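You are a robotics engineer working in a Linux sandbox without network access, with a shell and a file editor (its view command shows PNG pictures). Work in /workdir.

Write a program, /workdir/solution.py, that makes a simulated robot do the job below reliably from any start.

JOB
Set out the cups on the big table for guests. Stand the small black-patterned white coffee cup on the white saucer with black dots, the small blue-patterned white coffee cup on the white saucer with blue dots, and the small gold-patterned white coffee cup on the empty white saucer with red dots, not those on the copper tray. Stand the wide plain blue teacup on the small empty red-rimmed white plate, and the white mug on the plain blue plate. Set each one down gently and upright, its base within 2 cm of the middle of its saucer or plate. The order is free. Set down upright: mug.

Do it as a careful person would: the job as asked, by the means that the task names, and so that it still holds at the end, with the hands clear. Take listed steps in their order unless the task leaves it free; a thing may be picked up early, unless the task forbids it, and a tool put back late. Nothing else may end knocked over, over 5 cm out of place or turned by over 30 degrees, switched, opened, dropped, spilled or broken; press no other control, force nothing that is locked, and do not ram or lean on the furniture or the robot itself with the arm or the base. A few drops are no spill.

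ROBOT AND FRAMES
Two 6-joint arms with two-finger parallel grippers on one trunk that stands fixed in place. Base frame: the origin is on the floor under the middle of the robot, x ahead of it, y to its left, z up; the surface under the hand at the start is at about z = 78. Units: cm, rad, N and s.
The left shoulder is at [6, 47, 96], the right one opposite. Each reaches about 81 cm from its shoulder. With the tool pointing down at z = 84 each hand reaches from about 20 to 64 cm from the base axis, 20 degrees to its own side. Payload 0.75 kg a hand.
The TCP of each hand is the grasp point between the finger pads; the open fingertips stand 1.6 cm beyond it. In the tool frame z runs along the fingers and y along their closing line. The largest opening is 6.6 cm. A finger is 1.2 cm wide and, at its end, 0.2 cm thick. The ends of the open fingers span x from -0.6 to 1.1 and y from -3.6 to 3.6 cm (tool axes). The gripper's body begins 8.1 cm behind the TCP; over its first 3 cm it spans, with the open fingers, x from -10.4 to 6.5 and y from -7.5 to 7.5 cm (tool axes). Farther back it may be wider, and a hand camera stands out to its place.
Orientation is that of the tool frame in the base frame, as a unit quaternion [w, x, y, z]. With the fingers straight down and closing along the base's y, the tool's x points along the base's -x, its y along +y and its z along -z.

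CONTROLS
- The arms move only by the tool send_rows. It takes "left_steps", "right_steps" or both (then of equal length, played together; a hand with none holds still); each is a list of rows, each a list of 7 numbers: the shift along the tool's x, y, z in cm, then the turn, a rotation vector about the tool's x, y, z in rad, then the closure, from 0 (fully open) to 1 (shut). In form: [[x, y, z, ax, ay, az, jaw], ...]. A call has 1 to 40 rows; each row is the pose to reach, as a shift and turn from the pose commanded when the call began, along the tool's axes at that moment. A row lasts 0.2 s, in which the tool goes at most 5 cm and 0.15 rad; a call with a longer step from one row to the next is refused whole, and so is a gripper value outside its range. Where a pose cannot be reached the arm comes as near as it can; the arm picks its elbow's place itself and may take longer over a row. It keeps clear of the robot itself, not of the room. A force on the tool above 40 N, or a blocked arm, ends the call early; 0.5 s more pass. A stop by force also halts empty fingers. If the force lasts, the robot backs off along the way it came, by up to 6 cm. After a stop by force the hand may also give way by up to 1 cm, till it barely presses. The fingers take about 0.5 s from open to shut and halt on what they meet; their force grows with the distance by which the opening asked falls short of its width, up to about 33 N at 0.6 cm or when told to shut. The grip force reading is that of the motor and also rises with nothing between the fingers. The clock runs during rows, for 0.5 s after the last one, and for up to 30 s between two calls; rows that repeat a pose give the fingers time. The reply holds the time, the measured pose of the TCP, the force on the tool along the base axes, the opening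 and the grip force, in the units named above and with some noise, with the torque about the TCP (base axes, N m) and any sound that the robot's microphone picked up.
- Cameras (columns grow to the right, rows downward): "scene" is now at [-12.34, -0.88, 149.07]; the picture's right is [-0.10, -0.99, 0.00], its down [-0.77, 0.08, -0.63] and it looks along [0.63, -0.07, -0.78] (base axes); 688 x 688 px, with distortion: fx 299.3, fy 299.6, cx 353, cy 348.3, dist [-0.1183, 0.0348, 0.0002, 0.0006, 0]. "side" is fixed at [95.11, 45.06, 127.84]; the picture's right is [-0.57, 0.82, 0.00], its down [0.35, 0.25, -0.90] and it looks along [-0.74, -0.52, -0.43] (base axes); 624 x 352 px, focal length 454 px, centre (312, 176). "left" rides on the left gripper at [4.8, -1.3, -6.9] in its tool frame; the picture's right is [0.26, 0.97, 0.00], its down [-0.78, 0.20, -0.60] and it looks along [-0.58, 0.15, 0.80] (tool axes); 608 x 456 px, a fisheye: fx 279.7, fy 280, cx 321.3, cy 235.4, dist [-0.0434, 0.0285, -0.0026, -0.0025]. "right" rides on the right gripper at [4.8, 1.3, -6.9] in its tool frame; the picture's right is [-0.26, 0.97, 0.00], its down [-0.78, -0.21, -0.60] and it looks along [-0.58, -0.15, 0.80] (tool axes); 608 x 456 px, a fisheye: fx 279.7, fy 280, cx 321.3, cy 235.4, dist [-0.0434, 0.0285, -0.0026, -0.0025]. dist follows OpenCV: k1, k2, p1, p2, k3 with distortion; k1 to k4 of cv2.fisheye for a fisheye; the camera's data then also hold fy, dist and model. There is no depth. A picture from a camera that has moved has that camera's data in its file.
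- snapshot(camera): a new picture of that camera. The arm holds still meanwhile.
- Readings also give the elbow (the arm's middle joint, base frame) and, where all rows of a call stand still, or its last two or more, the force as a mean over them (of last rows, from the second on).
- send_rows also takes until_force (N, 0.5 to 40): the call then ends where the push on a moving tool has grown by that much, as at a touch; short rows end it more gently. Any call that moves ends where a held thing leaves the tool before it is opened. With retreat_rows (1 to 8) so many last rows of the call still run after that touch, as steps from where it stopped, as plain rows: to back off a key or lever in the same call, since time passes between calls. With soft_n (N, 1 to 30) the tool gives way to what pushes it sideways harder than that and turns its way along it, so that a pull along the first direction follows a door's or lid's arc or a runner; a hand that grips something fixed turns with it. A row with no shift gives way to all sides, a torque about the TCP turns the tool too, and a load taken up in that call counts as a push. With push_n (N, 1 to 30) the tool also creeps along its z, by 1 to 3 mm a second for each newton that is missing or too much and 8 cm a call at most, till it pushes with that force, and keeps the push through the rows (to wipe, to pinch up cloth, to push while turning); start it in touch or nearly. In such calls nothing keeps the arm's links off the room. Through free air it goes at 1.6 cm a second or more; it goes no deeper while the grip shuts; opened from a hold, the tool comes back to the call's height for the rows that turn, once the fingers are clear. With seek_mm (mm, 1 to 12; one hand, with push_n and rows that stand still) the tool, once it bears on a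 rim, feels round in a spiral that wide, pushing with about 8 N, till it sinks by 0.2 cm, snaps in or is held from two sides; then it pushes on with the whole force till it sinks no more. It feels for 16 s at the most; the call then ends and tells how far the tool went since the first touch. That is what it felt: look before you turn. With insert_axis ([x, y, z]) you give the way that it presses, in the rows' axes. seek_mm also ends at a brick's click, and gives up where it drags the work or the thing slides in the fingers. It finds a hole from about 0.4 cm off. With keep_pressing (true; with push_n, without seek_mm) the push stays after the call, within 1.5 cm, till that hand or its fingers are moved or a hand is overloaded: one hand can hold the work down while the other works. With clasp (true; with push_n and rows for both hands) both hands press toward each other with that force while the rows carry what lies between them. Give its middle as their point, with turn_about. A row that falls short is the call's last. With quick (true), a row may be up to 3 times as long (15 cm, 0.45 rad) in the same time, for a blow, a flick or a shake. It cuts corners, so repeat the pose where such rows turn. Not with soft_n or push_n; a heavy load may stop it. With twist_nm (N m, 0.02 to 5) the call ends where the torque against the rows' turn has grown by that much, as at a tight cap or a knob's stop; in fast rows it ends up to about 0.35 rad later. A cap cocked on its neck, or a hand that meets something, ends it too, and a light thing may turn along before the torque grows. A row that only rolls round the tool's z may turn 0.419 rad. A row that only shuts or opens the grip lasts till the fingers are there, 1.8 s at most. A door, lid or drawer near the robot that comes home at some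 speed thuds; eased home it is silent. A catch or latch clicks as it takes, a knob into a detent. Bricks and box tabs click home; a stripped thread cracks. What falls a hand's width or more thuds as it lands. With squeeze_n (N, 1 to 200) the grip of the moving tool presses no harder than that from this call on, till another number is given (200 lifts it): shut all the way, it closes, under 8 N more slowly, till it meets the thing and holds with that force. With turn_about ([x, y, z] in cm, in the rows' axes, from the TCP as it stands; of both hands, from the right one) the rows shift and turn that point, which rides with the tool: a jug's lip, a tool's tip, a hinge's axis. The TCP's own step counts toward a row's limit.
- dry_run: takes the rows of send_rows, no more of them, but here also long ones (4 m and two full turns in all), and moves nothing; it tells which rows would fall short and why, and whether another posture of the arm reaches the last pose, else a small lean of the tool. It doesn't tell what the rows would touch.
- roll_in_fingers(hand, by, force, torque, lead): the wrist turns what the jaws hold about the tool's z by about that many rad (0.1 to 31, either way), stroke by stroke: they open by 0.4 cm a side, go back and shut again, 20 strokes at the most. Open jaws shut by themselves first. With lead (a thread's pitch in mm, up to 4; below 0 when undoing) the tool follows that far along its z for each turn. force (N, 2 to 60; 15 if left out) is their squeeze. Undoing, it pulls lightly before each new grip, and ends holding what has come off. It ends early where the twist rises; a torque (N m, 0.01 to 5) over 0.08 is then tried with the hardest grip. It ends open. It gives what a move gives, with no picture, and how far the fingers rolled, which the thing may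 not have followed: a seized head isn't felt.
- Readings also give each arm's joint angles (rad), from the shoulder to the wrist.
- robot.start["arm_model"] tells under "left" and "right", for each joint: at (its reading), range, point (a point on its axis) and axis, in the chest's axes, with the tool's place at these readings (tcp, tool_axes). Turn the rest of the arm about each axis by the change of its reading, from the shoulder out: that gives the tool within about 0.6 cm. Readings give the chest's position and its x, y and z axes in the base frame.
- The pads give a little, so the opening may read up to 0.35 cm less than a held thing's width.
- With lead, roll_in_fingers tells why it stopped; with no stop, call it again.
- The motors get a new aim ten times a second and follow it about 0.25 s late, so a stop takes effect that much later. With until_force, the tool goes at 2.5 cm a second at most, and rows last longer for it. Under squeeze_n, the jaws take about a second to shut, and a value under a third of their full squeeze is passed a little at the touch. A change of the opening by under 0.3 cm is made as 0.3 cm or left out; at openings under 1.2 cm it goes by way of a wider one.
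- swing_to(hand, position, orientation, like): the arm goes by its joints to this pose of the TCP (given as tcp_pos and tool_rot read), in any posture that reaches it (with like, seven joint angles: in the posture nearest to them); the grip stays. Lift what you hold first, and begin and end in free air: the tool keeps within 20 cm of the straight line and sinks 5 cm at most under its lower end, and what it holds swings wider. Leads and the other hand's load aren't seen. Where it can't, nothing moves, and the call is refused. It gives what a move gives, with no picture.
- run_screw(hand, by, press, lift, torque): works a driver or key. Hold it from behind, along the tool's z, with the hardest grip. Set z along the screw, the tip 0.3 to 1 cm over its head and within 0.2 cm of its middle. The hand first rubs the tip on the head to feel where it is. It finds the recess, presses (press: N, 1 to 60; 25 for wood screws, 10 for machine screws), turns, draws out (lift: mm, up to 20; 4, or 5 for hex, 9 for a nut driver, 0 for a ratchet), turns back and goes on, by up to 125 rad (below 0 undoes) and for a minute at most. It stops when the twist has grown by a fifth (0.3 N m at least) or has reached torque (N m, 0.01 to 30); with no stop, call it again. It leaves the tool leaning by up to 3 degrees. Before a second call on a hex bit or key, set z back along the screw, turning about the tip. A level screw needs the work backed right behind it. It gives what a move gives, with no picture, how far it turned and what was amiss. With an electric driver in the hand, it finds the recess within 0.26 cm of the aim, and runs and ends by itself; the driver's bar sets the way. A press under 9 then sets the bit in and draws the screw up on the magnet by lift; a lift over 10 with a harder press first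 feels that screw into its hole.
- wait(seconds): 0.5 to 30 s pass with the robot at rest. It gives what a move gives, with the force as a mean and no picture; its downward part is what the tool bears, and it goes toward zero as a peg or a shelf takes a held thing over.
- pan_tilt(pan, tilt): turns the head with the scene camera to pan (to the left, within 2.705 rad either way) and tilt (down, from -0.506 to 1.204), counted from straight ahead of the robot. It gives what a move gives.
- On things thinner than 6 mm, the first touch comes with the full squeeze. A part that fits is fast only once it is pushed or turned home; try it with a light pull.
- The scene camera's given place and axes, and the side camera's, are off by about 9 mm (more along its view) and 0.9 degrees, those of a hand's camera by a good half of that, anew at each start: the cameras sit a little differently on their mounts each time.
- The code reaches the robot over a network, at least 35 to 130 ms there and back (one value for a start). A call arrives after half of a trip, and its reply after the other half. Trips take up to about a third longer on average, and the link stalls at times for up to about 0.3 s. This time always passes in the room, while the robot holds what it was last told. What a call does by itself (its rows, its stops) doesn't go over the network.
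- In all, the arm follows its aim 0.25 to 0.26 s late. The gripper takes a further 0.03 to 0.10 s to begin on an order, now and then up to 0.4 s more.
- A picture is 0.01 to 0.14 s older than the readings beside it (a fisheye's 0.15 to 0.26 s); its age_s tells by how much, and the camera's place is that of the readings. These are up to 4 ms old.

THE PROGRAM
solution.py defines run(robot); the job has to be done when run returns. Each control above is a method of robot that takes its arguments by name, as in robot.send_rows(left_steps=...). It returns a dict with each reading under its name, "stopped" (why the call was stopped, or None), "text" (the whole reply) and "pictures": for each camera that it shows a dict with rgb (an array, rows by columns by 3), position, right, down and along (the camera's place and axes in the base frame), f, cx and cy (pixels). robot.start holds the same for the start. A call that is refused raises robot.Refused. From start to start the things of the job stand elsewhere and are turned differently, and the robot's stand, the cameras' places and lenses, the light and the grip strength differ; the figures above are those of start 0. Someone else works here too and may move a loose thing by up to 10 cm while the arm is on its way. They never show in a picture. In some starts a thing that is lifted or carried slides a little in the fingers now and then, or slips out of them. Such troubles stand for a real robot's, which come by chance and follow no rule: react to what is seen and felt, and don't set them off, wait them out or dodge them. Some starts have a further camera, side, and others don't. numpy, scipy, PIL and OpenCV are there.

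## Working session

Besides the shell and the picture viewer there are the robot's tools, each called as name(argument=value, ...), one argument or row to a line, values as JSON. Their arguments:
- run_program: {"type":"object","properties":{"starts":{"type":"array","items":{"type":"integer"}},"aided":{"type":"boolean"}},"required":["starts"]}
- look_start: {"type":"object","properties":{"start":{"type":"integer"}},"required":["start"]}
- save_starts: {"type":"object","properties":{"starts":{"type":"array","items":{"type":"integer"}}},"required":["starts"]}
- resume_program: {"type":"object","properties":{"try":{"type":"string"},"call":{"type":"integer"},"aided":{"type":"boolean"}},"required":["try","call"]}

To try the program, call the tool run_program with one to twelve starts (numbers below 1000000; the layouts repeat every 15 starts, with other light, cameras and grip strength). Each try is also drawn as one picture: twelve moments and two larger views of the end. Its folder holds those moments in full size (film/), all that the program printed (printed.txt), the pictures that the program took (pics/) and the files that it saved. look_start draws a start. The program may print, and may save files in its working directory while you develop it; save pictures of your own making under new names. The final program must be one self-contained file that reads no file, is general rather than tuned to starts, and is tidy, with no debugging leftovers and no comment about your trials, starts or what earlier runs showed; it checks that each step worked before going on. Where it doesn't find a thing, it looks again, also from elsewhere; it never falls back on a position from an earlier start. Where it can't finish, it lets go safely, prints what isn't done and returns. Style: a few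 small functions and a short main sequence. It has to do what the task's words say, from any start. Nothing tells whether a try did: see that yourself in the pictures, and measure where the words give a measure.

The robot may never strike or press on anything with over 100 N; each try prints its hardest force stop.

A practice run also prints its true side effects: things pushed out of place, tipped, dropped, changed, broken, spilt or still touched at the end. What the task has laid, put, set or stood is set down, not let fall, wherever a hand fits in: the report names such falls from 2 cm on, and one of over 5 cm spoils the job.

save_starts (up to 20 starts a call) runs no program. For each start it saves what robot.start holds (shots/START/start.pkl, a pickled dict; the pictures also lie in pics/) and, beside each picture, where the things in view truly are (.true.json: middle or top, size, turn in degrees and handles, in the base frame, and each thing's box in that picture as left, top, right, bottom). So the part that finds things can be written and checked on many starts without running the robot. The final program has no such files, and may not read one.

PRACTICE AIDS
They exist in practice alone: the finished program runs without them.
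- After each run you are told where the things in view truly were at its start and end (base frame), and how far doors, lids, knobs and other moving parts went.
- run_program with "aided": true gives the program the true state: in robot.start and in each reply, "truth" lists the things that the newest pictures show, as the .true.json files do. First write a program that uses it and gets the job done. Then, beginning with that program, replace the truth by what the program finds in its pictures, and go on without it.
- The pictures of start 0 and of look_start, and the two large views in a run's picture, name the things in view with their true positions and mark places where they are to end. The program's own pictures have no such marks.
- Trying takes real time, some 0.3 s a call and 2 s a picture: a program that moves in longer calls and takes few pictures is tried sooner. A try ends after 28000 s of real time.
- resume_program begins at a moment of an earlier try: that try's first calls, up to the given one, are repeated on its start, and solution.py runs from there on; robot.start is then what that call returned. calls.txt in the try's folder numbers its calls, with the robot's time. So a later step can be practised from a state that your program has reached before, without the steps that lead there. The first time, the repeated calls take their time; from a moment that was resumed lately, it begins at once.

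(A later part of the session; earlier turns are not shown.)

```bash
cd /workdir && ls && wc -l src/*.py dev/tail.py && cat src/a_head.py src/b_vision.py
```

```text
build.sh
dev
pics
runs
shots
show.py
solution.py
src
start0
  157 src/a_head.py
  161 src/b_vision.py
  101 src/c_table.py
  175 src/d_arm.py
  107 src/e_plan.py
  148 src/f_steps.py
   79 dev/tail.py
  928 total
"""Stand five cups on their saucers and plates.

The head camera maps the table, a hand camera guides the last centimetres.
Each cup is pinched by its wall, carried low and lowered until it touches.
Units: cm, rad, N; all places are in the base frame.
"""
import itertools
from dataclasses import dataclass, field, replace

import cv2
import numpy as np
from scipy.optimize import linear_sum_assignment
from scipy.spatial.transform import Rotation

TABLE_Z = 78.0
UP = np.array([0.0, 0.0, 1.0])
ROUND = np.linspace(0, 2 * np.pi, 48, endpoint=False)
WHITE, BLUE = -0.55, -1.6       # log(red / blue) of a glaze, relative to the table's wood


@dataclass(frozen=True)
class Shape:
    profile: tuple              # (radius, height) of the outside, from foot to rim
    tone: float = WHITE
    wall: float = 0.0           # from the rim's outer edge to the next line inside it
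    handle: tuple = ()          # cups: (radius, height) along the handle
    bite: float = 0.0           # cups: how far the fingertips reach below the rim
    flare: float = 0.0          # cups: slope of the wall over that stretch
    well: float = 0.0           # dishes: height of the floor

    @property
    def is_cup(self):
        return bool(self.handle)

    @property
    def radius(self):
        return self.profile[-1][0]

    @property
    def height(self):
        return self.profile[-1][1]


COFFEE_CUP = Shape(((1.65, 0), (2.5, 1.6), (2.8, 2.4), (2.88, 5.2)), wall=0.25, bite=2.6, flare=0.02,
                   handle=((3.0, 4.5), (4.0, 4.5), (4.35, 4.0), (4.35, 2.7), (3.9, 2.2), (2.9, 2.1)))
TEACUP = Shape(((1.9, 0), (2.75, 1), (3.55, 2), (4.0, 3), (4.25, 4.5), (4.4, 6.2)), BLUE, wall=0.2, bite=2.9, flare=0.12,
               handle=((4.5, 5.2), (6.0, 5.2), (6.6, 4.2), (5.8, 2.9), (4.0, 2.6)))
MUG = Shape(((3.0, 0), (3.19, 8.5)), wall=0.41, bite=3.0, flare=0.02,
            handle=((3.4, 7.3), (5.6, 7.3), (6.1, 6.7), (6.1, 3.6), (5.6, 3.0), (3.3, 2.8)))
SAUCER = Shape(((5.07, 1.6),), well=0.5)
WHITE_PLATE = Shape(((7.45, 2.1),), wall=0.5, well=0.7)
BLUE_PLATE = Shape(((8.15, 2.1),), BLUE, wall=0.45, well=0.7)

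# name: (shape, hue of the printed pattern: below 0 cold, above 0 warm)
THINGS = {
    "mug": (MUG, 0),
    "teacup": (TEACUP, 0),
    "black cup": (COFFEE_CUP, 0.04),
    "blue cup": (COFFEE_CUP, -0.1),
    "gold cup": (COFFEE_CUP, 0.19),
    "blue plate": (BLUE_PLATE, 0),
    "red-rimmed plate": (WHITE_PLATE, 0),
    "black-dotted saucer": (SAUCER, 0.02),
    "blue-dotted saucer": (SAUCER, -0.16),
    "red-dotted saucer": (SAUCER, 0.2),
}
JOBS = {
    "black cup": "black-dotted saucer",
    "mug": "blue plate",
    "teacup": "red-rimmed plate",
    "blue cup": "blue-dotted saucer",
    "gold cup": "red-dotted saucer",
}


class Trouble(Exception):
    """A step did not work out; the job is taken up again after a fresh look."""


# ---------------------------------------------------------------- geometry

def turn(rotvec):
    return Rotation.from_rotvec(rotvec).as_matrix()


def rotvec(matrix):
    return Rotation.from_matrix(matrix).as_rotvec()


def unit(v):
    return v / (np.linalg.norm(v, axis=-1, keepdims=True) + 1e-12)


def heading(angle):
    return np.stack([np.cos(angle), np.sin(angle), np.zeros_like(angle)], -1)


def wrap(angle):
    return (angle + np.pi) % (2 * np.pi) - np.pi


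def apart(a, b):
    """Distance over the table."""
    return np.linalg.norm((np.asarray(a) - b)[..., :2], axis=-1)


def upright_to(axis):
    """The shortest rotation that takes the vertical to this axis."""
    return turn(unit(np.cross(UP, axis)) * np.arccos(np.clip(axis[2], -1, 1)))


def along(corners, count):
    """Evenly spaced points on a polyline, and its direction at each."""
    corners = np.asarray(corners, float)
    steps = np.diff(corners, axis=0)
    reach = np.r_[0, np.cumsum(np.linalg.norm(steps, axis=1))]
    at = (np.arange(count) + 0.5) / count * reach[-1]
    k = np.searchsorted(reach, at) - 1
    return corners[k] + unit(steps[k]) * (at - reach[k])[:, None], unit(steps[k])


@dataclass
class Thing:
    """A cup or dish as it was seen."""
    shape: Shape
    base: np.ndarray
    axis: np.ndarray = field(default_factory=UP.copy)
    handle: np.ndarray = field(default_factory=lambda: np.zeros(3))     # the way that it points
    score: float = 0.0
    hue: float = 0.0

    @property
    def rim(self):
        return self.base + self.axis * self.shape.height

    @property
    def floor(self):
        return self.base + UP * self.shape.well

    @property
    def tilt(self):
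        return np.arccos(np.clip(self.axis[2], -1, 1))

    def ring(self, radius, height, angles=ROUND):
        return self.base + (heading(angles) * radius + UP * height) @ upright_to(self.axis).T

    def body(self):
        return np.vstack([self.ring(r, z) for r, z in self.shape.profile])

    def handle_line(self):
        return self.base + np.array(self.shape.handle) @ [self.handle, self.axis]

    def in_tool(self, place, tool):
        return replace(self, base=(self.base - place) @ tool, axis=self.axis @ tool, handle=self.handle @ tool)

    def in_base(self, place, tool):
        return replace(self, base=place + tool @ self.base, axis=tool @ self.axis, handle=tool @ self.handle)

# ---------------------------------------------------------------- pictures

class View:
    """A picture with its camera's pose, its edge directions and its colour tones."""

    def __init__(self, picture):
        self.lens = picture
        self.position = np.array(picture["position"], float)
        self.axes = np.array([picture["right"], picture["down"], picture["along"]], float)
        self.rgb = cv2.GaussianBlur(picture["rgb"].astype(np.float32), (0, 0), 0.6)
        red, green, blue = cv2.split(self.rgb)
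        light = self.rgb.mean(2)
        tone = np.log((red + 5) / (blue + 5))
        wood = (tone > 0.3) & (light > 50)
        self.tone = tone - np.median(tone[wood])
        self.light = light / np.median(light[wood])
        channels = np.dstack([light, 1.5 * (red - blue), 1.5 * (red - green)])
        gx, gy = (cv2.Sobel(channels, cv2.CV_32F, *d) / 8 for d in ((1, 0), (0, 1)))
        xx, yy, xy = (gx * gx).sum(2), (gy * gy).sum(2), (gx * gy).sum(2)
        size = np.sqrt(xx + yy) + 1e-6
        floor = 0.1 * cv2.GaussianBlur(light, (0, 0), 6) + 1.5
        edges = np.dstack([yy - xx, -2 * xy]) / (size * (size + floor))[..., None]
        per_cm = picture["f"] / max(self.position[2] - TABLE_Z, 14)
        self.edges = [cv2.GaussianBlur(edges, (0, 0), per_cm * blur) for blur in (0.25, 0.12, 0.06, 0.02)]
        self.shown = np.ones_like(light)

    def project(self, points):
        lens, k = self.lens, self.lens["dist"]
        x, y, z = np.moveaxis((points - self.position) @ self.axes.T, -1, 0)
        if lens["model"] == "fisheye":
            r = np.hypot(x, y) + 1e-9
            angle = np.arctan2(r, z)
            scale = angle * np.polyval([k[3], k[2], k[1], k[0], 1], angle * angle) / r
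            u, v = x * scale, y * scale
        else:
            x, y = x / z, y / z
            r2 = x * x + y * y
            scale = np.polyval([k[4], k[1], k[0], 1], r2)
            u = x * scale + 2 * k[2] * x * y + k[3] * (r2 + 2 * x * x)
            v = y * scale + 2 * k[3] * x * y + k[2] * (r2 + 2 * y * y)
        return np.stack([u * lens["f"] + lens["cx"], v * lens["fy"] + lens["cy"]], -1)

    def sample(self, image, points):
        pixels = self.project(points).astype(np.float32)
        values = cv2.remap(image, pixels.reshape(-1, *pixels.shape[-2:]), None, cv2.INTER_LINEAR)
        return values.reshape(pixels.shape[:-1] + image.shape[2:])

    def hide(self, points):
        """Ignore the part of the picture that a thing with these corners covers."""
        hull = cv2.convexHull(np.int32(self.project(points)))
        cv2.fillConvexPoly(self.shown, hull, 0)
        cv2.polylines(self.shown, [hull], True, 0, 12)

    def edge_score(self, points, directions, level=3):
        """How well the picture's edges run along these points: 0 not at all, about 0.7 at best."""
        du, dv = np.moveaxis(unit(self.project(points + 0.05 * directions) - self.project(points)), -1, 0)
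        edges = self.sample(self.edges[level], points)
        shown = self.sample(self.shown, points)
        match = edges[..., 0] * (du * du - dv * dv) + edges[..., 1] * 2 * du * dv
        return (match * shown).mean(-1) / np.maximum(shown.mean(-1), 0.4)


def best_fit(score, spread, count=150):
    """Maximise score(changes, level) by sampling, from blurred edges to sharp ones."""
    rng = np.random.default_rng(0)
    mean, cov = np.zeros(len(spread)), np.diag(np.square(spread))
    for step in range(12):
        trials = rng.multivariate_normal(mean, cov, count)
        best = trials[np.argsort(-score(trials, step // 3))[:count // 10]]
        cov = 0.35 * cov + 0.65 * (best - mean).T @ (best - mean) / len(best)
        mean = best.mean(0)
    return mean, score(mean[None], 3)[0]


def outline(thing, eye):
    """Points and directions of the lines round the rim and, for a cup, of its silhouette."""
    shape = thing.shape
    lines = [thing.ring(shape.radius - inset, shape.height, np.r_[ROUND, 0]) for inset in {0, shape.wall}]
    if shape.is_cup:
        body = thing.body()
        rays = (body - eye) @ upright_to(unit(body.mean(0) - eye))
        hull = cv2.convexHull(np.float32(rays[:, :2] / rays[:, 2:]), returnPoints=False)[:, 0]
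        lines.append(body[np.r_[hull, hull[0]]])
    return [np.vstack(part) for part in zip(*(along(line, len(ROUND)) for line in lines))]


def fit(view, thing, spread, doubt):
    """Shift a thing (x, y, z) and tip it (about x, y) until its outline lies on the edges; doubt prices each change."""
    points, directions = outline(thing, view.position)

    def score(changes, level):
        turns = turn(changes[:, 3:] @ np.eye(2, 3)).transpose(0, 2, 1)
        moved = (points - thing.rim) @ turns + thing.rim + changes[:, None, :3]
        return view.edge_score(moved, directions @ turns, level) - changes ** 2 @ np.array(doubt)

    change, value = best_fit(score, spread, 400 if spread[3] else 150)
    axis = turn([*change[3:], 0]) @ thing.axis
    return replace(thing, base=thing.rim + change[:3] - axis * thing.shape.height, axis=axis, score=value)


def glaze_match(view, thing):
    """The share of a thing's visible outside that has its glaze's colour."""
    shape = thing.shape
    if shape.is_cup:
        towards = view.position - thing.base
        angles = np.arctan2(towards[1], towards[0]) + np.linspace(-1, 1, 24)
        points = thing.ring(0.97 * shape.radius, 0.7 * shape.height, angles)
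    else:
        points = thing.ring(shape.radius - 1.6, shape.height - 0.4)
    lit = view.sample(view.light, points) > 0.55
    return np.mean(lit & (np.abs(view.sample(view.tone, points) - shape.tone) < 0.25 * abs(shape.tone) + 0.2))


def saucer_print(view, thing):
    """How much red, green and blue the six dots of a saucer take from its white."""
    angles = np.linspace(0, 2 * np.pi, 144, endpoint=False)
    ring = np.log(view.sample(view.rgb, thing.ring(4.0, 1.2, angles)) + 5)
    ink = np.median((np.minimum(np.roll(ring, 8, 0), np.roll(ring, -8, 0)) - ring).reshape(6, -1, 3), 0)
    return ink[ink.sum(1).argmax()]


def cup_print(view, thing):
    """How much red, green and blue the flowers on a coffee cup take from its white."""
    towards = view.position - thing.base
    angles = np.arctan2(towards[1], towards[0]) + np.linspace(-0.9, 0.9, 45)
    rings = np.array([thing.ring(2.8, z, angles) for z in (2.7, 4.4, 3.3, 3.55, 3.8)])
    wall = np.log(view.sample(view.rgb, rings) + 5)
    ink = wall[:2].mean(0) - wall[2:].mean(0)
    return ink[np.argsort(-ink.sum(1))[:10]].mean(0)


def hue(ink):
    return (ink[2] - ink[0]) / (np.abs(ink).sum() + 0.05)


def find_handle(view, cup):
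    """The direction in which a handle stands out most from the wood on both its sides; the known one breaks ties."""
    line = along(cup.shape.handle, 20)[0]
    left, middle, right = (
        view.sample(view.tone, np.array([cup.ring(r, z, ROUND + step) for r, z in line])) for step in (-0.3, 0, 0.3))
    contrast = np.clip((np.minimum(left, right) - middle) / -cup.shape.tone, -0.3, 0.6).mean(0)
    return heading(ROUND[np.argmax(contrast + 0.1 * heading(ROUND) @ cup.handle)])


def find(view, shape, low, high, count, base_z=TABLE_Z, slack=0.0):
    """The best places, within a rectangle of the table, for an upright thing of this shape."""
    xs, ys = np.arange(low[0], high[0], 0.5), np.arange(low[1], high[1], 0.5)
    grid = np.stack(np.meshgrid(xs, ys, [base_z], indexing="ij"), -1)[:, :, 0]
    rim = heading(ROUND) * (shape.radius - shape.wall / 2) + UP * shape.height
    scores = view.edge_score(grid[:, :, None] + rim, heading(ROUND + np.pi / 2), 0).astype(np.float32)
    peaks = scores >= cv2.dilate(scores, np.ones((7, 7)))
    places = grid[peaks][np.argsort(-scores[peaks])[:count]]
    found = [fit(view, Thing(shape, place), (0.4, 0.4, slack, 0, 0), (0, 0, 0.1, 0, 0)) for place in places]
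    return sorted(found, key=lambda thing: -thing.score)


def track(view, thing):
    """The thing's exact place if it still stands about where it stood, or else None."""
    found = find(view, thing.shape, thing.base - 2.5, thing.base + 3, 2, thing.base[2], slack=0.3)[0]
    return replace(found, handle=thing.handle) if found.score > 0.35 and apart(found.base, thing.base) < 2.5 else None
```

```bash
cd /workdir && cat src/c_table.py src/d_arm.py
```

```text
# ---------------------------------------------------------------- the map of the table

WORK_AREA = (17, -52), (60, 58)


def describe(view, thing):
    """Add a sighting's hue and handle; tell whether its colours fit its shape."""
    if thing.shape.is_cup:
        thing.handle = find_handle(view, thing)
    if thing.shape in (SAUCER, COFFEE_CUP):
        ink = (saucer_print if thing.shape == SAUCER else cup_print)(view, thing)
        thing.hue = hue(ink)
        if ink.sum() < (0.3 if thing.shape == SAUCER else 0.1):
            return False
    return thing.score > 0.3 and glaze_match(view, thing) > 0.3


def detect(view):
    """The cups and dishes in the work area, still without names."""
    kept = []
    for cups in (False, True):
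        shapes = {shape for shape, _ in THINGS.values() if shape.is_cup == cups}
        sightings = [thing for shape in shapes for thing in find(view, shape, *WORK_AREA, 8)]
        dishes, taken = list(kept), []
        for thing in sorted(sightings, key=lambda thing: -thing.score):
            for dish in dishes:
                if apart(thing.base, dish.base) < dish.shape.radius - 1:
                    thing = fit(view, replace(thing, base=thing.base + UP * dish.shape.well), (0.4, 0.4, 0, 0, 0), np.zeros(5))
            free = all(apart(thing.base, other.base) > 0.8 * (thing.shape.radius + other.shape.radius) for other in taken)
            if free and describe(view, thing):
                taken.append(thing)
        kept += taken
    return kept


def name_things(sightings, known):
    """Share out the names by shape, by the colour of the print and by the last known places."""
    costs = np.zeros((len(THINGS), len(sightings) + len(THINGS)))
    for row, (name, (shape, wanted_hue)) in enumerate(THINGS.items()):
        for column, thing in enumerate(sightings):
            moved = apart(thing.base, known[name].base) if name in known else 0
            off_colour = min((thing.hue - wanted_hue) ** 2 * 5, 0.3)
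            fits = thing.shape == shape and moved < 16
            costs[row, column] = min(moved, 8) / 30 + off_colour - thing.score if fits else 1
    pairs = zip(THINGS, linear_sum_assignment(costs)[1])
    return {name: sightings[column] for name, column in pairs if column < len(sightings)}


class Table:
    """What stands where."""

    def __init__(self, robot):
        self.robot = robot
        self.things = {}
        self.seen = set()
        self.camera_error = np.zeros(3)

    def survey(self, wanted=THINGS):
        """Look with the head camera, and from other angles while a wanted thing is missing."""
        self.seen = set()
        for pan in (0.0, 0.3, -0.3):
            self.robot.pan_tilt(pan=pan, tilt=0.95)
            view = View(self.robot.snapshot(camera="scene")["pictures"]["scene"])
            view.position -= self.camera_error
            named = name_things(detect(view), self.things)
            for name in named.keys() - self.seen:
                if name in self.things and apart(self.things[name].base, named[name].base) < 1.5:
                    named[name].handle = self.things[name].handle
                self.things[name] = named[name]
            self.seen |= named.keys()
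            if self.seen >= set(wanted):
                break

    def is_set(self, cup):
        return self.seen >= {cup, JOBS[cup]} and apart(self.things[cup].base, self.things[JOBS[cup]].base) < 1.3

    def obstacles(self, cup, with_body=False):
        """Upright cylinders (x, y, radius, top) for the other cups, or for this cup's handle too."""
        rows = []
        for name in self.things.keys() & JOBS.keys():
            thing = self.things[name]
            if name != cup:
                rows.append([*thing.base[:2], thing.shape.radius, thing.rim[2]])
            if name != cup or with_body:
                rows += [[x, y, 0.5, z + 0.5] for x, y, z in thing.handle_line()[:3]]
        return np.array(rows + [[0, 0, 0, 0]])

    def dish_row(self):
        return np.median([thing.base[0] for thing in self.things.values() if not thing.shape.is_cup])

    def free_spot(self, cup, wish):
        """A bare place for this cup in front of the dishes, as near as may be to the wished one."""
        front = min(self.things[name].base[0] for name in self.things.keys() & JOBS.keys())
        xs, ys = np.arange(max(front, STAND_X + 9), self.dish_row()), np.arange(-40, 41)
        spots = np.array(list(itertools.product(xs, ys, [TABLE_Z])))
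        others = [thing for name, thing in self.things.items() if name != cup]
        room = np.min([apart(spots, thing.base) - thing.shape.radius for thing in others], 0)
        crowding = np.maximum(self.things[cup].shape.radius + 4.5 - room, 0)
        return Thing(Shape(((0, 0),)), spots[np.argmin(apart(spots, wish) + 3 * crowding ** 2)])


# ---------------------------------------------------------------- the arms

JOINTS = [0, 1, 3, 4, 5, 6]
PLAY = np.array([0.003, 0.015, 0.008, 0.0025, 0.004, 0.004])    # what friction takes from each joint's aim
DOWN = np.diag([-1.0, 1.0, -1.0])
WRIST = 20.0                    # from the TCP back to the wrist
TRAVEL_Z = TABLE_Z + 13         # here the empty hand passes over every cup
STAND_X, STAND_Z = 15.5, 83.0   # front and top of the robot's own stand
OPEN, HALF_OPEN, SHUT = 0.0, 0.5, 1.0


def blend(first, last, shares):
    """Poses (places, orientations) part of the way from one pose to another."""
    shares = np.asarray(shares)[..., None]
    return first[0] + shares * (last[0] - first[0]), turn(shares * rotvec(last[1] @ first[1].T)) @ first[1]


class Arm:
    """One arm, with its pose corrected for the errors of its readings."""

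    def __init__(self, robot, side):
        self.robot, self.side = robot, side
        self.sign = 1 if side == "left" else -1
        model, chest = robot.start["arm_model"][side], np.array(robot.start["chest position"])
        self.home = np.array(model["at"])[JOINTS]
        self.pivots = np.array(model["point"])[JOINTS] + chest
        self.hinges = unit(np.array(model["axis"])[JOINTS])
        self.home_pose = np.array(model["tcp"]) + chest, np.array(model["tool_axes"]).T
        self.shoulder = self.pivots[1]
        self.skew = np.eye(3)               # turns the orientation as read into the true one
        self.mount = np.zeros(3)            # how far the camera sits off its given place, in tool axes
        self.lead = np.zeros(6)             # the way that each joint moved last
        self.jaw = OPEN
        self.read(robot.start)

    def read(self, reply):
        w, x, y, z = reply[self.side + "_tool_rot"]
        self.tool = self.skew @ Rotation.from_quat([x, y, z, w]).as_matrix()
        self.tcp = np.array(reply[self.side + "_tcp_pos"], float)
        self.joints = np.array(reply[self.side + "_joint angles"])[JOINTS]
        self.gap = reply[self.side + "_finger_gap"]

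    @property
    def pose(self):
        return self.tcp, self.tool

    @property
    def holding(self):
        return self.jaw == SHUT and self.gap > 0.08

    def forward(self, joints):
        """The TCP's place, its orientation and the Jacobian at these joint angles."""
        axes, shift, hinges, pivots = np.eye(3), np.zeros(3), [], []
        for hinge, pivot, swing in zip(self.hinges, self.pivots, turn(self.hinges * (joints - self.home)[:, None])):
            hinges.append(axes @ hinge)
            pivots.append(axes @ pivot + shift)
            axes, shift = axes @ swing, shift + axes @ (pivot - swing @ pivot)
        tcp = axes @ self.home_pose[0] + shift
        return tcp, axes @ self.home_pose[1], np.hstack([np.cross(hinges, tcp - pivots), hinges]).T

    def inverse(self, place, axes, joints):
        for _ in range(5):
            tcp, now, jacobian = self.forward(joints)
            step = np.linalg.lstsq(jacobian, np.r_[place - tcp, rotvec(axes @ now.T)], rcond=None)[0]
            joints = joints + np.clip(step, -0.2, 0.2)
        if np.abs(step).max() > 0.01:
            raise Trouble("a place is out of reach")
        return joints

    def send(self, rows):
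        try:
            reply = self.robot.send_rows(**{self.side + "_steps": np.array(rows, float).tolist()})
        except self.robot.Refused as refusal:
            raise Trouble(f"a move was refused: {refusal}")
        self.read(reply)
        if reply["stopped"]:
            self.lead = np.zeros(6)
            raise Trouble(reply["stopped"])

    def go(self, place, tool, step=2.5):
        """Move in a straight line, aiming each joint ahead by what its friction takes."""
        swing = np.linalg.norm(rotvec(tool @ self.tool.T))
        count = min(int(max(np.linalg.norm(place - self.tcp) / step, swing / 0.09)) + 1, 39)
        joints, lead, rows = self.joints, self.lead, []
        model_error = self.forward(joints)[0] - self.tcp
        origin, origin_axes, _ = self.forward(joints + PLAY * lead)
        for point, axes in zip(*blend(self.pose, (place, tool), np.arange(1, count + 1) / count)):
            before, joints = joints, self.inverse(point + model_error, self.skew.T @ axes, joints)
            lead = np.clip(lead + (joints - before) / 0.002, -1, 1)
            aim, aim_axes, _ = self.forward(joints + PLAY * lead)
            rows.append([*(aim - origin) @ origin_axes, *rotvec(origin_axes.T @ aim_axes), self.jaw])
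        self.lead = lead
        self.send(rows + rows[-1:])

    def reach(self, place, tool, step=2.5):
        """Move, and correct what the soft joints leave over."""
        for _ in range(3):
            self.go(place, tool, step)
            if np.linalg.norm(place - self.tcp) < 0.25:
                break

    def grip(self, jaw):
        self.jaw = jaw
        self.send([[0, 0, 0, 0, 0, 0, jaw]] * 4)

    def touch_down(self, depth):
        """Sink in small steps until something bears the hand; tell whether that came within this depth."""
        place, tool = self.pose
        for _ in range(int(depth / 0.4) + 2):
            height = self.tcp[2]
            self.go(np.r_[place[:2], height - 0.4], tool, 0.21)
            if height - self.tcp[2] < 0.15:
                return True
        return False

    def rise(self):
        if self.tcp[2] < TRAVEL_Z - 0.7:
            self.go(np.r_[self.tcp[:2], TRAVEL_Z], self.tool, 1.0)

    def park(self):
        """Take the hand out of the head camera's view of the cups."""
        self.rise()
        self.go(np.array([23, 42 * self.sign, TABLE_Z + 22]), turn(-0.3 * self.sign * UP) @ DOWN)

    def look(self):
        view = View(self.robot.snapshot(camera=self.side)["pictures"][self.side])
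        view.position = self.tcp + self.skew @ (view.position - self.tcp) + self.tool @ self.mount
        view.axes = view.axes @ self.skew.T
        return view


def fit_mount(arm, view):
    """Where the camera really sits on the hand, from the edges of the open fingertips."""
    tip = np.array([(-0.73, 3.3, -1.4), (-0.2, 3.3, 1.6), (0.7, 3.3, 1.6), (0.7, 3.64, 1.6), (1.45, 4.55, -1.4)])
    edges = [along(tip[k:k + 2] * [1, side, 1], count) for side in (-1, 1) for k, count in ((0, 20), (1, 10), (3, 20))]
    points, directions = (np.vstack(part) @ arm.tool.T for part in zip(*edges))

    def score(changes, level):
        return view.edge_score(arm.tcp + points - (changes @ arm.tool.T)[:, None], directions, level)

    return best_fit(score, (0.4, 0.35, 0.55), 600)


def fit_skew(arm, view, things):
    """How the hand is really turned, and how far the map is off, from the outlines of all things."""
    outlines = [outline(thing, view.position) for thing in things if apart(thing.base, arm.tcp) < 30]
    points, directions = (np.vstack(part)[::2] for part in zip(*outlines))

    def score(changes, level):
        turns = turn(changes[:, :3])
        return view.edge_score((points - changes[:, None, 3:] - arm.tcp) @ turns + arm.tcp, directions @ turns, level)

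    change, value = best_fit(score, (0.05, 0.05, 0.05, 1.2, 1.2, 0.4), 2000)
    return turn(change[:3]), change[3:], value


def calibrate(arm, table):
    """Find the errors of the hand and its camera; return the error of the head camera's map."""
    middle = np.median([thing.base for name, thing in table.things.items() if name in JOBS], 0)
    fits = []
    for offset in ((-2, 10, 19), (0, 16, 22), (-3, 6, 16)):
        arm.go(middle * [1, 0, 1] + np.multiply(offset, [1, arm.sign, 1]), DOWN)
        view = arm.look()
        mount, mount_score = fit_mount(arm, view)
        view.position += arm.tool @ mount
        skew, map_error, score = fit_skew(arm, view, table.things.values())
        fits.append((min(score, 0.7 * mount_score), mount, skew, map_error))
        if fits[-1][0] > 0.28:
            break
    _, arm.mount, arm.skew, map_error = max(fits, key=lambda entry: entry[0])
    arm.tool = arm.skew @ arm.tool
    arm.park()
    return map_error * [1, 1, 0]
```

```bash
cd /workdir && cat src/e_plan.py src/f_steps.py dev/tail.py build.sh
```

```text
# ---------------------------------------------------------------- choosing grips and ways

CARRY_Z = TABLE_Z + 4.2         # a carried cup's base: over the dishes' rims, and no higher than need be
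EASY, HOPELESS = 9.0, 40.0      # efforts
FINGERTIP = np.array([0.25, 0.0, 1.6])


def finger_corners(gap, side):
    levels = ((1.6, 0.3, -0.2, 0.7), (0.1, 0.8, -0.5, 1.1), (-1.4, 1.3, -0.8, 1.5), (-4.5, 4.2, -2.0, 2.0))
    return [(x, side * (gap / 2 + y), z) for z, thick, *xs in levels for x in xs for y in (0, thick)]


HAND = np.array([
    *(corner for gap in (0.3, 3.3) for side in (-1, 1) for corner in finger_corners(gap, side)),
    *itertools.product((3, 7), (-3.4, 0, 3.4), [-5]),                           # camera
    *itertools.product((-10.4, -5, 0, 6.5), (-7.5, -3.7, 0, 3.7, 7.5), [-8.1]),  # body
])


def effort(arm, table, places, tools, corners, obstacles):
    """How awkward these poses are: for the arm's reach, the wrist's roll and the room round the corners."""
    raised = np.concatenate([places[..., :2], np.maximum(places[..., 2:], TRAVEL_Z)], -1)
    reach = np.linalg.norm(raised - WRIST * tools[..., 2] @ arm.skew - arm.shoulder, axis=-1)
    outward = unit((places - arm.shoulder)[..., :2])
    roll = np.arccos(np.clip((outward * unit(-tools[..., :2, 0])).sum(-1), -1, 1))
    points = places[..., None, :] + corners @ np.swapaxes(tools, -1, -2)
    beside = apart(points[..., None, :], obstacles[:, :3]) - obstacles[:, 2]
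    room = np.maximum(beside, points[..., 2:] - obstacles[:, 3]).min((-1, -2))
    room = np.minimum(room, np.maximum(points[..., 0] - STAND_X, points[..., 2] - STAND_Z).min(-1))
    among_clutter = points[..., 0].max(-1) - table.dish_row() - 6
    excess = (reach - 51) / 3, (reach - 56) / 0.6, (2.5 - room) / 1.0, (1 - room) / 0.3, (roll - 1.2) / 0.3, among_clutter / 3
    return sum(np.maximum(value, 0) ** 2 for value in excess)


def pinch_pose(cup, yaw, side, lean):
    """The pose with one finger inside the cup's wall and one outside."""
    shape, frame = cup.shape, upright_to(cup.axis) @ turn(yaw * UP) @ DOWN
    tool = frame @ turn([side * shape.flare, 0, 0]) @ turn([0, -lean, 0])
    radius = shape.radius - shape.wall / 2 - shape.flare * shape.bite / 2
    wall = cup.rim + side * radius * frame[:, 1] - cup.axis * np.cos(lean) * shape.bite / 2
    return wall - tool @ (FINGERTIP - UP * shape.bite / 2), tool


def with_load(held):
    return np.vstack([HAND, held.body()[::4], held.handle_line()])


def best_setting(arm, table, name, held, tool, goal, turn_cost=0.2):
    """The easiest (effort, pose) that stands a held cup upright on the goal, from this orientation of the tool."""
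    spins = np.radians(np.arange(-150, 151, 15))
    tools = turn(spins[:, None] * UP) @ upright_to(tool @ held.axis).T @ tool
    places = goal.floor - tools @ held.base
    costs = effort(arm, table, places, tools, with_load(held), table.obstacles(name)) + turn_cost * spins ** 2
    return costs.min(), (places[costs.argmin()], tools[costs.argmin()])


def best_pinch(arms, table, name, goal):
    """The easiest (effort, arm, pose) for taking a cup to a goal."""
    cup, best = table.things[name], (np.inf, None, None)
    grips = list(itertools.product(np.radians(np.arange(-180, 180, 15)), (-1, 1), np.radians([0, 10, 20, 30, 40])))
    places, tools = (np.array(part) for part in zip(*(pinch_pose(cup, *grip) for grip in grips)))
    leaning = np.array([(lean / 0.28) ** 2 for _, _, lean in grips])
    for arm in arms:
        costs = effort(arm, table, places, tools, HAND, table.obstacles(name, with_body=True)) + leaning
        for k in np.argsort(costs):
            if costs[k] >= min(best[0], 2 * HOPELESS):
                break
            pose = places[k], tools[k]
            cost = costs[k] + best_setting(arm, table, name, cup.in_tool(*pose), pose[1], goal)[0]
            if cost < best[0]:
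                best = cost, arm, pose
    return best


def plan(arms, table, name):
    """The arm, pinch and goal for a cup's next move: to its dish, or to a spot that both arms reach."""
    goal = table.things[JOBS[name]]
    cost, arm, pose = best_pinch(arms, table, name, goal)
    if cost > EASY:
        cup, spot = table.things[name], table.free_spot(name, np.array([STAND_X + 9, 0, 0]))
        first = best_pinch(arms, table, name, spot)
        table.things[name] = replace(cup, base=spot.base, axis=UP)
        second = best_pinch(arms, table, name, goal)
        table.things[name] = cup
        if apart(cup.base, spot.base) > 3 and max(first[0], second[0]) < cost - 2:
            (cost, arm, pose), goal = first, spot
    if cost > HOPELESS:
        raise Trouble("no safe grip was found")
    return arm, pose, goal


def best_way(arm, table, name, held, last):
    """Poses that take the held cup round the others to the last pose, or over them if there is no way round."""
    shifts = np.array(list(itertools.product(range(-12, 13, 2), range(-12, 13, 2), [0])), float)
    shares, ways = np.linspace(0, 1, 10), []
    first = arm.tcp + UP * (CARRY_Z - held.in_base(*arm.pose).base[2]), arm.tool
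    for lift in (0, 3, 6):
        start, end = ((place + lift * UP, tool) for place, tool in (first, last))
        middle, halfway = blend(start, end, 0.5)
        via = (middle + shifts)[:, None], halfway
        legs = blend(start, via, shares), blend(via, end, shares)
        costs = np.max([effort(arm, table, *leg, with_load(held), table.obstacles(name)) for leg in legs], (0, 2))
        costs += 0.1 * (apart(via[0], start[0]) + apart(via[0], end[0]))[:, 0] + lift
        ways.append((costs.min(), [start, (middle + shifts[costs.argmin()], halfway), end, last]))
    return min(ways, key=lambda way: way[0])[1]


# ---------------------------------------------------------------- the steps

def above(pose, height):
    return np.r_[pose[0][:2], height], pose[1]


def look_past_fingers(arm):
    view = arm.look()
    for side in (-1, 1):
        view.hide(arm.tcp + np.array(finger_corners(arm.gap, side)) @ arm.tool.T)
    return view


def look_at_cup(arm, cup):
    view = look_past_fingers(arm)
    seen = track(view, cup)
    if seen is None:
        raise Trouble("it is no longer where it was")
    return replace(seen, handle=find_handle(view, seen))


def look_at_load(arm, held):
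    """Measure how the cup hangs in the fingers; return that and the view of what lies beyond it."""
    if not arm.holding:
        raise Trouble("it slipped out of the fingers")
    view, cup = look_past_fingers(arm), held.in_base(*arm.pose)
    spread, doubt = (0.3, 0.3, 0.4, 0.04, 0.04), (0.02, 0.02, 0.02, 4, 4)
    fits = [fit(view, replace(cup, base=cup.base - slide * cup.axis), spread, doubt) for slide in range(4)]
    best = fits[np.argmax([fitted.score - 0.01 * slide for slide, fitted in enumerate(fits)])]
    cup = best if best.score > 0.2 else cup
    view.hide(cup.body())
    return cup.in_tool(*arm.pose), view


def pinch(arm, table, name, pose, goal):
    """Close in on the cup by sight and pinch its wall; return the cup in tool axes."""
    arm.jaw = HALF_OPEN
    arm.go(*above(pose, TRAVEL_Z + 1))
    table.things[name] = cup = look_at_cup(arm, table.things[name])
    cost, _, (place, tool) = best_pinch([arm], table, name, goal)
    if cost > HOPELESS:
        raise Trouble("no safe grip was found")
    arm.go(*above((place, tool), TRAVEL_Z))
    arm.reach(place + cup.axis * (cup.shape.bite + 1.0), tool, 1.5)
    shift = look_at_cup(arm, cup).base - cup.base
    if np.linalg.norm(shift) > 1.0:
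        raise Trouble("it is being moved")
    for height in (cup.shape.bite - 1.2, 0):
        aim = place + shift + cup.axis * height
        arm.go(aim, tool, 0.6)
        if arm.tcp[2] > aim[2] + 0.7:
            raise Trouble("a finger met its rim")
    arm.grip(SHUT)
    if not arm.holding:
        raise Trouble("the fingers missed it")
    return cup.in_tool(place, tool)


def lift(arm, held):
    """Raise the cup and check that the fingers still have enough of it."""
    arm.reach(arm.tcp + UP * (CARRY_Z - held.in_base(*arm.pose).base[2]), arm.tool, 0.8)
    held, _ = look_at_load(arm, held)
    if (held.rim - FINGERTIP) @ held.axis < 1.2:
        raise Trouble("it slid to the fingertips")
    return held


def deliver(arm, table, name, held, goal):
    """Carry the cup to the goal, centre it by sight and stand it there."""
    for _ in range(6):
        near = apart(held.in_base(*arm.pose).base, goal.base) < 3
        cost, (place, tool) = best_setting(arm, table, name, held, arm.tool, goal, 100 if near else 0.2)
        if cost > HOPELESS:
            raise Trouble("its place can't be reached with this grip")
        hover = place + UP * (CARRY_Z - goal.floor[2]), tool
        for pose in [hover] if near else best_way(arm, table, name, held, hover):
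            if np.linalg.norm(pose[0] - arm.tcp) > 0.5:
                arm.go(*pose, 1.8)
        held, view = look_at_load(arm, held)
        seen = track(view, goal) if goal.shape.well else goal
        if seen is None:
            table.survey([JOBS[name]])
        goal = seen or table.things[JOBS[name]]
        if seen and apart(held.in_base(*arm.pose).base, goal.base) < 1.3:
            place, tool = best_setting(arm, table, name, held, arm.tool, goal, 1e4)[1]
            arm.reach(place + UP, tool, 0.6)
            if not arm.touch_down(2.2):
                raise Trouble("it found nothing to stand on")
            table.things[name] = replace(held.in_base(*arm.pose), axis=UP)
            return
    raise Trouble("it could not be brought over its place")


def let_go(arm):
    """Open the fingers only on a cup that stands, and withdraw."""
    if arm.holding:
        arm.touch_down(12)
    arm.grip(HALF_OPEN)
    arm.park()


def serve(arms, table, name):
    """Take one cup to its dish, or a stage of the way."""
    if not table.seen >= {name, JOBS[name]}:
        raise Trouble("the cup or its dish can't be seen")
    arm, pose, goal = plan(arms, table, name)
    try:
        held = lift(arm, pinch(arm, table, name, pose, goal))
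        try:
            deliver(arm, table, name, held, goal)
        except Trouble as trouble:
            if not arm.holding:
                raise
            print(f"{name}: {trouble}; putting it aside")
            deliver(arm, table, name, held, table.free_spot(name, arm.tcp))
    except Trouble:
        if arm.jaw == SHUT:
            table.things[name] = replace(table.things[name], base=np.r_[arm.tcp[:2], TABLE_Z])
        let_go(arm)
        raise
    arm.grip(HALF_OPEN)
    arm.park()


def run(robot):
    arms, table = [Arm(robot, "left"), Arm(robot, "right")], Table(robot)
    for arm in arms:
        arm.park()
    table.survey()
    table.camera_error = np.mean([calibrate(arm, table) for arm in arms], 0)
    tries = dict.fromkeys(JOBS, 0)
    while True:
        table.survey()
        undone = [name for name in JOBS if not table.is_set(name)]
        name = next((name for name in undone if tries[name] < 6), None)
        if name is None:
            break
        tries[name] += 1
        try:
            serve(arms, table, name)
        except Trouble as trouble:
            print(f"{name}: {trouble}")
    for name in undone:
        print(f"Not done: the {name} does not stand on the {JOBS[name]}.")
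    if not undone:
        print("All five cups stand on their saucers and plates.")


# ======== development only
import pickle as _pickle, time as _time
np.set_printoptions(precision=2, suppress=True, linewidth=200)
_NAMES = {"black patterned coffee cup": "black cup", "blue patterned coffee cup": "blue cup", "gold patterned coffee cup": "gold cup",
          "mug": "mug", "teacup": "teacup", "black patterned coffee saucer": "black-dotted saucer", "blue patterned coffee saucer": "blue-dotted saucer",
          "tea saucer": "red-dotted saucer", "meze plate": "red-rimmed plate", "blue dessert plate": "blue plate"}
_TRUE, _LOG, _OUT = {}, [], []
_print = print
def print(*a):
    _OUT.append(" ".join(str(x) for x in a))
def _truth(truth):
    out = {}
    for t in truth or []:
        if t["name"] in _NAMES:
            c = np.array(t["centre"], float); n = _NAMES[t["name"]]
            if n in JOBS and t["tilt"] < 30:
                c -= (THINGS[n][0].handle and {"mug": 1.6, "teacup": 1.3}.get(n, 0.85)) * heading(np.radians(t["yaw"]))
            c[2] -= THINGS[n][0].height / 2
            out[n] = (c, t["yaw"], t["tilt"])
    return out
class _Proxy:
    def __init__(s, r): s._r = r; s.start = r.start; s.Refused = r.Refused
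    def __getattr__(s, k):
        f = getattr(s._r, k)
        def call(**kw):
            r = f(**kw)
            _LOG.append((k, kw, r))
            if r.get("truth"):
                for n, v in _truth(r["truth"]).items():
                    if n in _TRUE and (apart(v[0], _TRUE[n][0]) > 0.8 or abs(v[2] - _TRUE[n][2]) > 8) and v[0][2] < 79.5 and _TRUE[n][0][2] < 79.5: print("   TRUTH moved", n, _TRUE[n], "->", v)
                    _TRUE[n] = v
            if r.get("stopped"): print("   STOP call", len(_LOG), r["stopped"][:150])
            return r
        return call
def _err(n, t):
    if n not in _TRUE or t is None: return ""
    return "err %s tilt %.0f/%.0f" % (t.base + (t.axis - UP) * t.shape.height / 2 - _TRUE[n][0], np.degrees(t.tilt), _TRUE[n][2])
def _wrap(name, after, owner=None):
    f = getattr(owner, name) if owner else globals()[name]
    def g(*a, **k):
        r = f(*a, **k); after(r, *a, **k); return r
    setattr(owner, name, g) if owner else globals().__setitem__(name, g)
def _near(t):
    c = [n for n in _TRUE if THINGS[n][0] == t.shape]
    return min(c, key=lambda n: apart(_TRUE[n][0], t.base)) if c else None
def _ang(tool): return "yaw %.0f lean %.0f" % (np.degrees(np.arctan2(-tool[1, 0], -tool[0, 0])), np.degrees(np.arccos(-tool[2, 2])))
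def _survey(r, table, *a):
    print("survey #%d" % len(_LOG), "missing", set(THINGS) - table.seen or "-", "| scores", np.array([table.things[n].score for n in THINGS if n in table.seen]),
          "| set", {n: round(float(apart(table.things[n].base, table.things[JOBS[n]].base)), 1) for n in JOBS if table.seen >= {n, JOBS[n]} and apart(table.things[n].base, table.things[JOBS[n]].base) < 5})
    if _TRUE: print("   map err", np.array([apart(table.things[n].base, _TRUE[n][0]) for n in THINGS if n in table.seen and n in _TRUE]))
_wrap("survey", _survey, Table)
_wrap("fit_mount", lambda r, arm, v: print("mount", arm.side, r[0], "%.2f" % r[1]))
_wrap("fit_skew", lambda r, arm, v, t: print("skew", arm.side, np.degrees(rotvec(r[0])), r[1], "%.2f" % r[2]))
_wrap("plan", lambda r, arms, table, n: print("PLAN", n, table.things[n].base, r[0].side, _ang(r[1][1]), "->", "dish" if r[2].shape.well else "relay", r[2].base))
_wrap("best_pinch", lambda r, arms, table, n, goal: print("   pinch cost %.1f" % r[0], r[1] and r[1].side, r[2] and _ang(r[2][1])))
_wrap("track", lambda r, v, t: print("   track #%d" % len(_LOG), _near(t), "LOST" if r is None else "%.2f shift %s" % (r.score, r.base - t.base), _err(_near(t), r)))
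_wrap("look_at_load", lambda r, arm, h: print("   load #%d %.2f gap %.2f" % (len(_LOG), r[0].score, arm.gap), "slide", r[0].rim - h.rim, "turn %.0f" % np.degrees(np.arccos(min(1, r[0].axis @ h.axis))), r[0].in_base(*arm.pose).base, "tilt %.0f" % np.degrees(r[0].in_base(*arm.pose).tilt), _err(_near(r[0].in_base(*arm.pose)), r[0].in_base(*arm.pose))))
_wrap("best_way", lambda r, arm, *a: print("   way", arm.tcp, *[p[0] for p in r], _ang(r[-1][1])))
_wrap("look_at_cup", lambda r, arm, c: _near(r) and print("   handle err %.0f (was %.0f)" % tuple(np.degrees(np.arccos(np.clip(x.handle @ heading(np.radians(_TRUE[_near(r)][1])), -1, 1))) for x in (r, c))))
_wrap("deliver", lambda r, arm, table, n, held, goal: print("   set #%d" % len(_LOG), n, _err(n, table.things[n]), "true offset", _TRUE and _TRUE[n][0] - _TRUE[JOBS[n]][0]))
_LOOKS, _STATE = [], {}
def _th(t): return None if t is None else dict(shape=[n for n in THINGS if THINGS[n][0] == t.shape][0], base=t.base.copy(), axis=t.axis.copy(), score=t.score, handle=t.handle.copy())
_wrap("look", lambda v, arm: _LOOKS.append(dict(call=len(_LOG), side=arm.side, lens={k: x for k, x in v.lens.items() if k != "rgb"}, position=v.position.copy(), axes=v.axes.copy(),
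      tcp=arm.tcp.copy(), tool=arm.tool.copy(), gap=arm.gap, jaw=arm.jaw, truth=dict(_TRUE), **_STATE)), Arm)
_wrap("plan", lambda r, arms, table, n: _STATE.update(name=n))
_wrap("pinch", lambda r, *a: _STATE.update(grasp=_th(r)))
_wrap("look_at_load", lambda r, arm, h: _LOOKS[-1].update(prior=_th(h), held=_th(r[0])))
_wrap("track", lambda r, v, t: _LOOKS[-1].update(track=(_th(t), _th(r))))
_run = run
def run(robot):
    try:
        _run(_Proxy(robot))
    finally:
        keep = lambda r: {k: ({c: {a: b for a, b in p.items() if a != "rgb"} for c, p in v.items()} if k == "pictures" else v) for k, v in r.items()}
        _pickle.dump(dict(looks=_LOOKS, start=keep(robot.start), log=[(k, kw, keep(r)) for k, kw, r in _LOG]), open("log.pkl", "wb"))
        open("out.txt", "w").write("\n".join(_OUT) + "\n")
        _print("\n".join(l[:160] for l in _OUT if not l.startswith((" ", "survey", "mount", "skew", "PLAN"))))
#!/bin/sh
cd /workdir && cat src/[a-z]_*.py > solution.py && { [ "$1" = final ] || cat dev/tail.py >> solution.py; } && python3 -c "import ast;ast.parse(open('solution.py').read())" && wc -l solution.py
```

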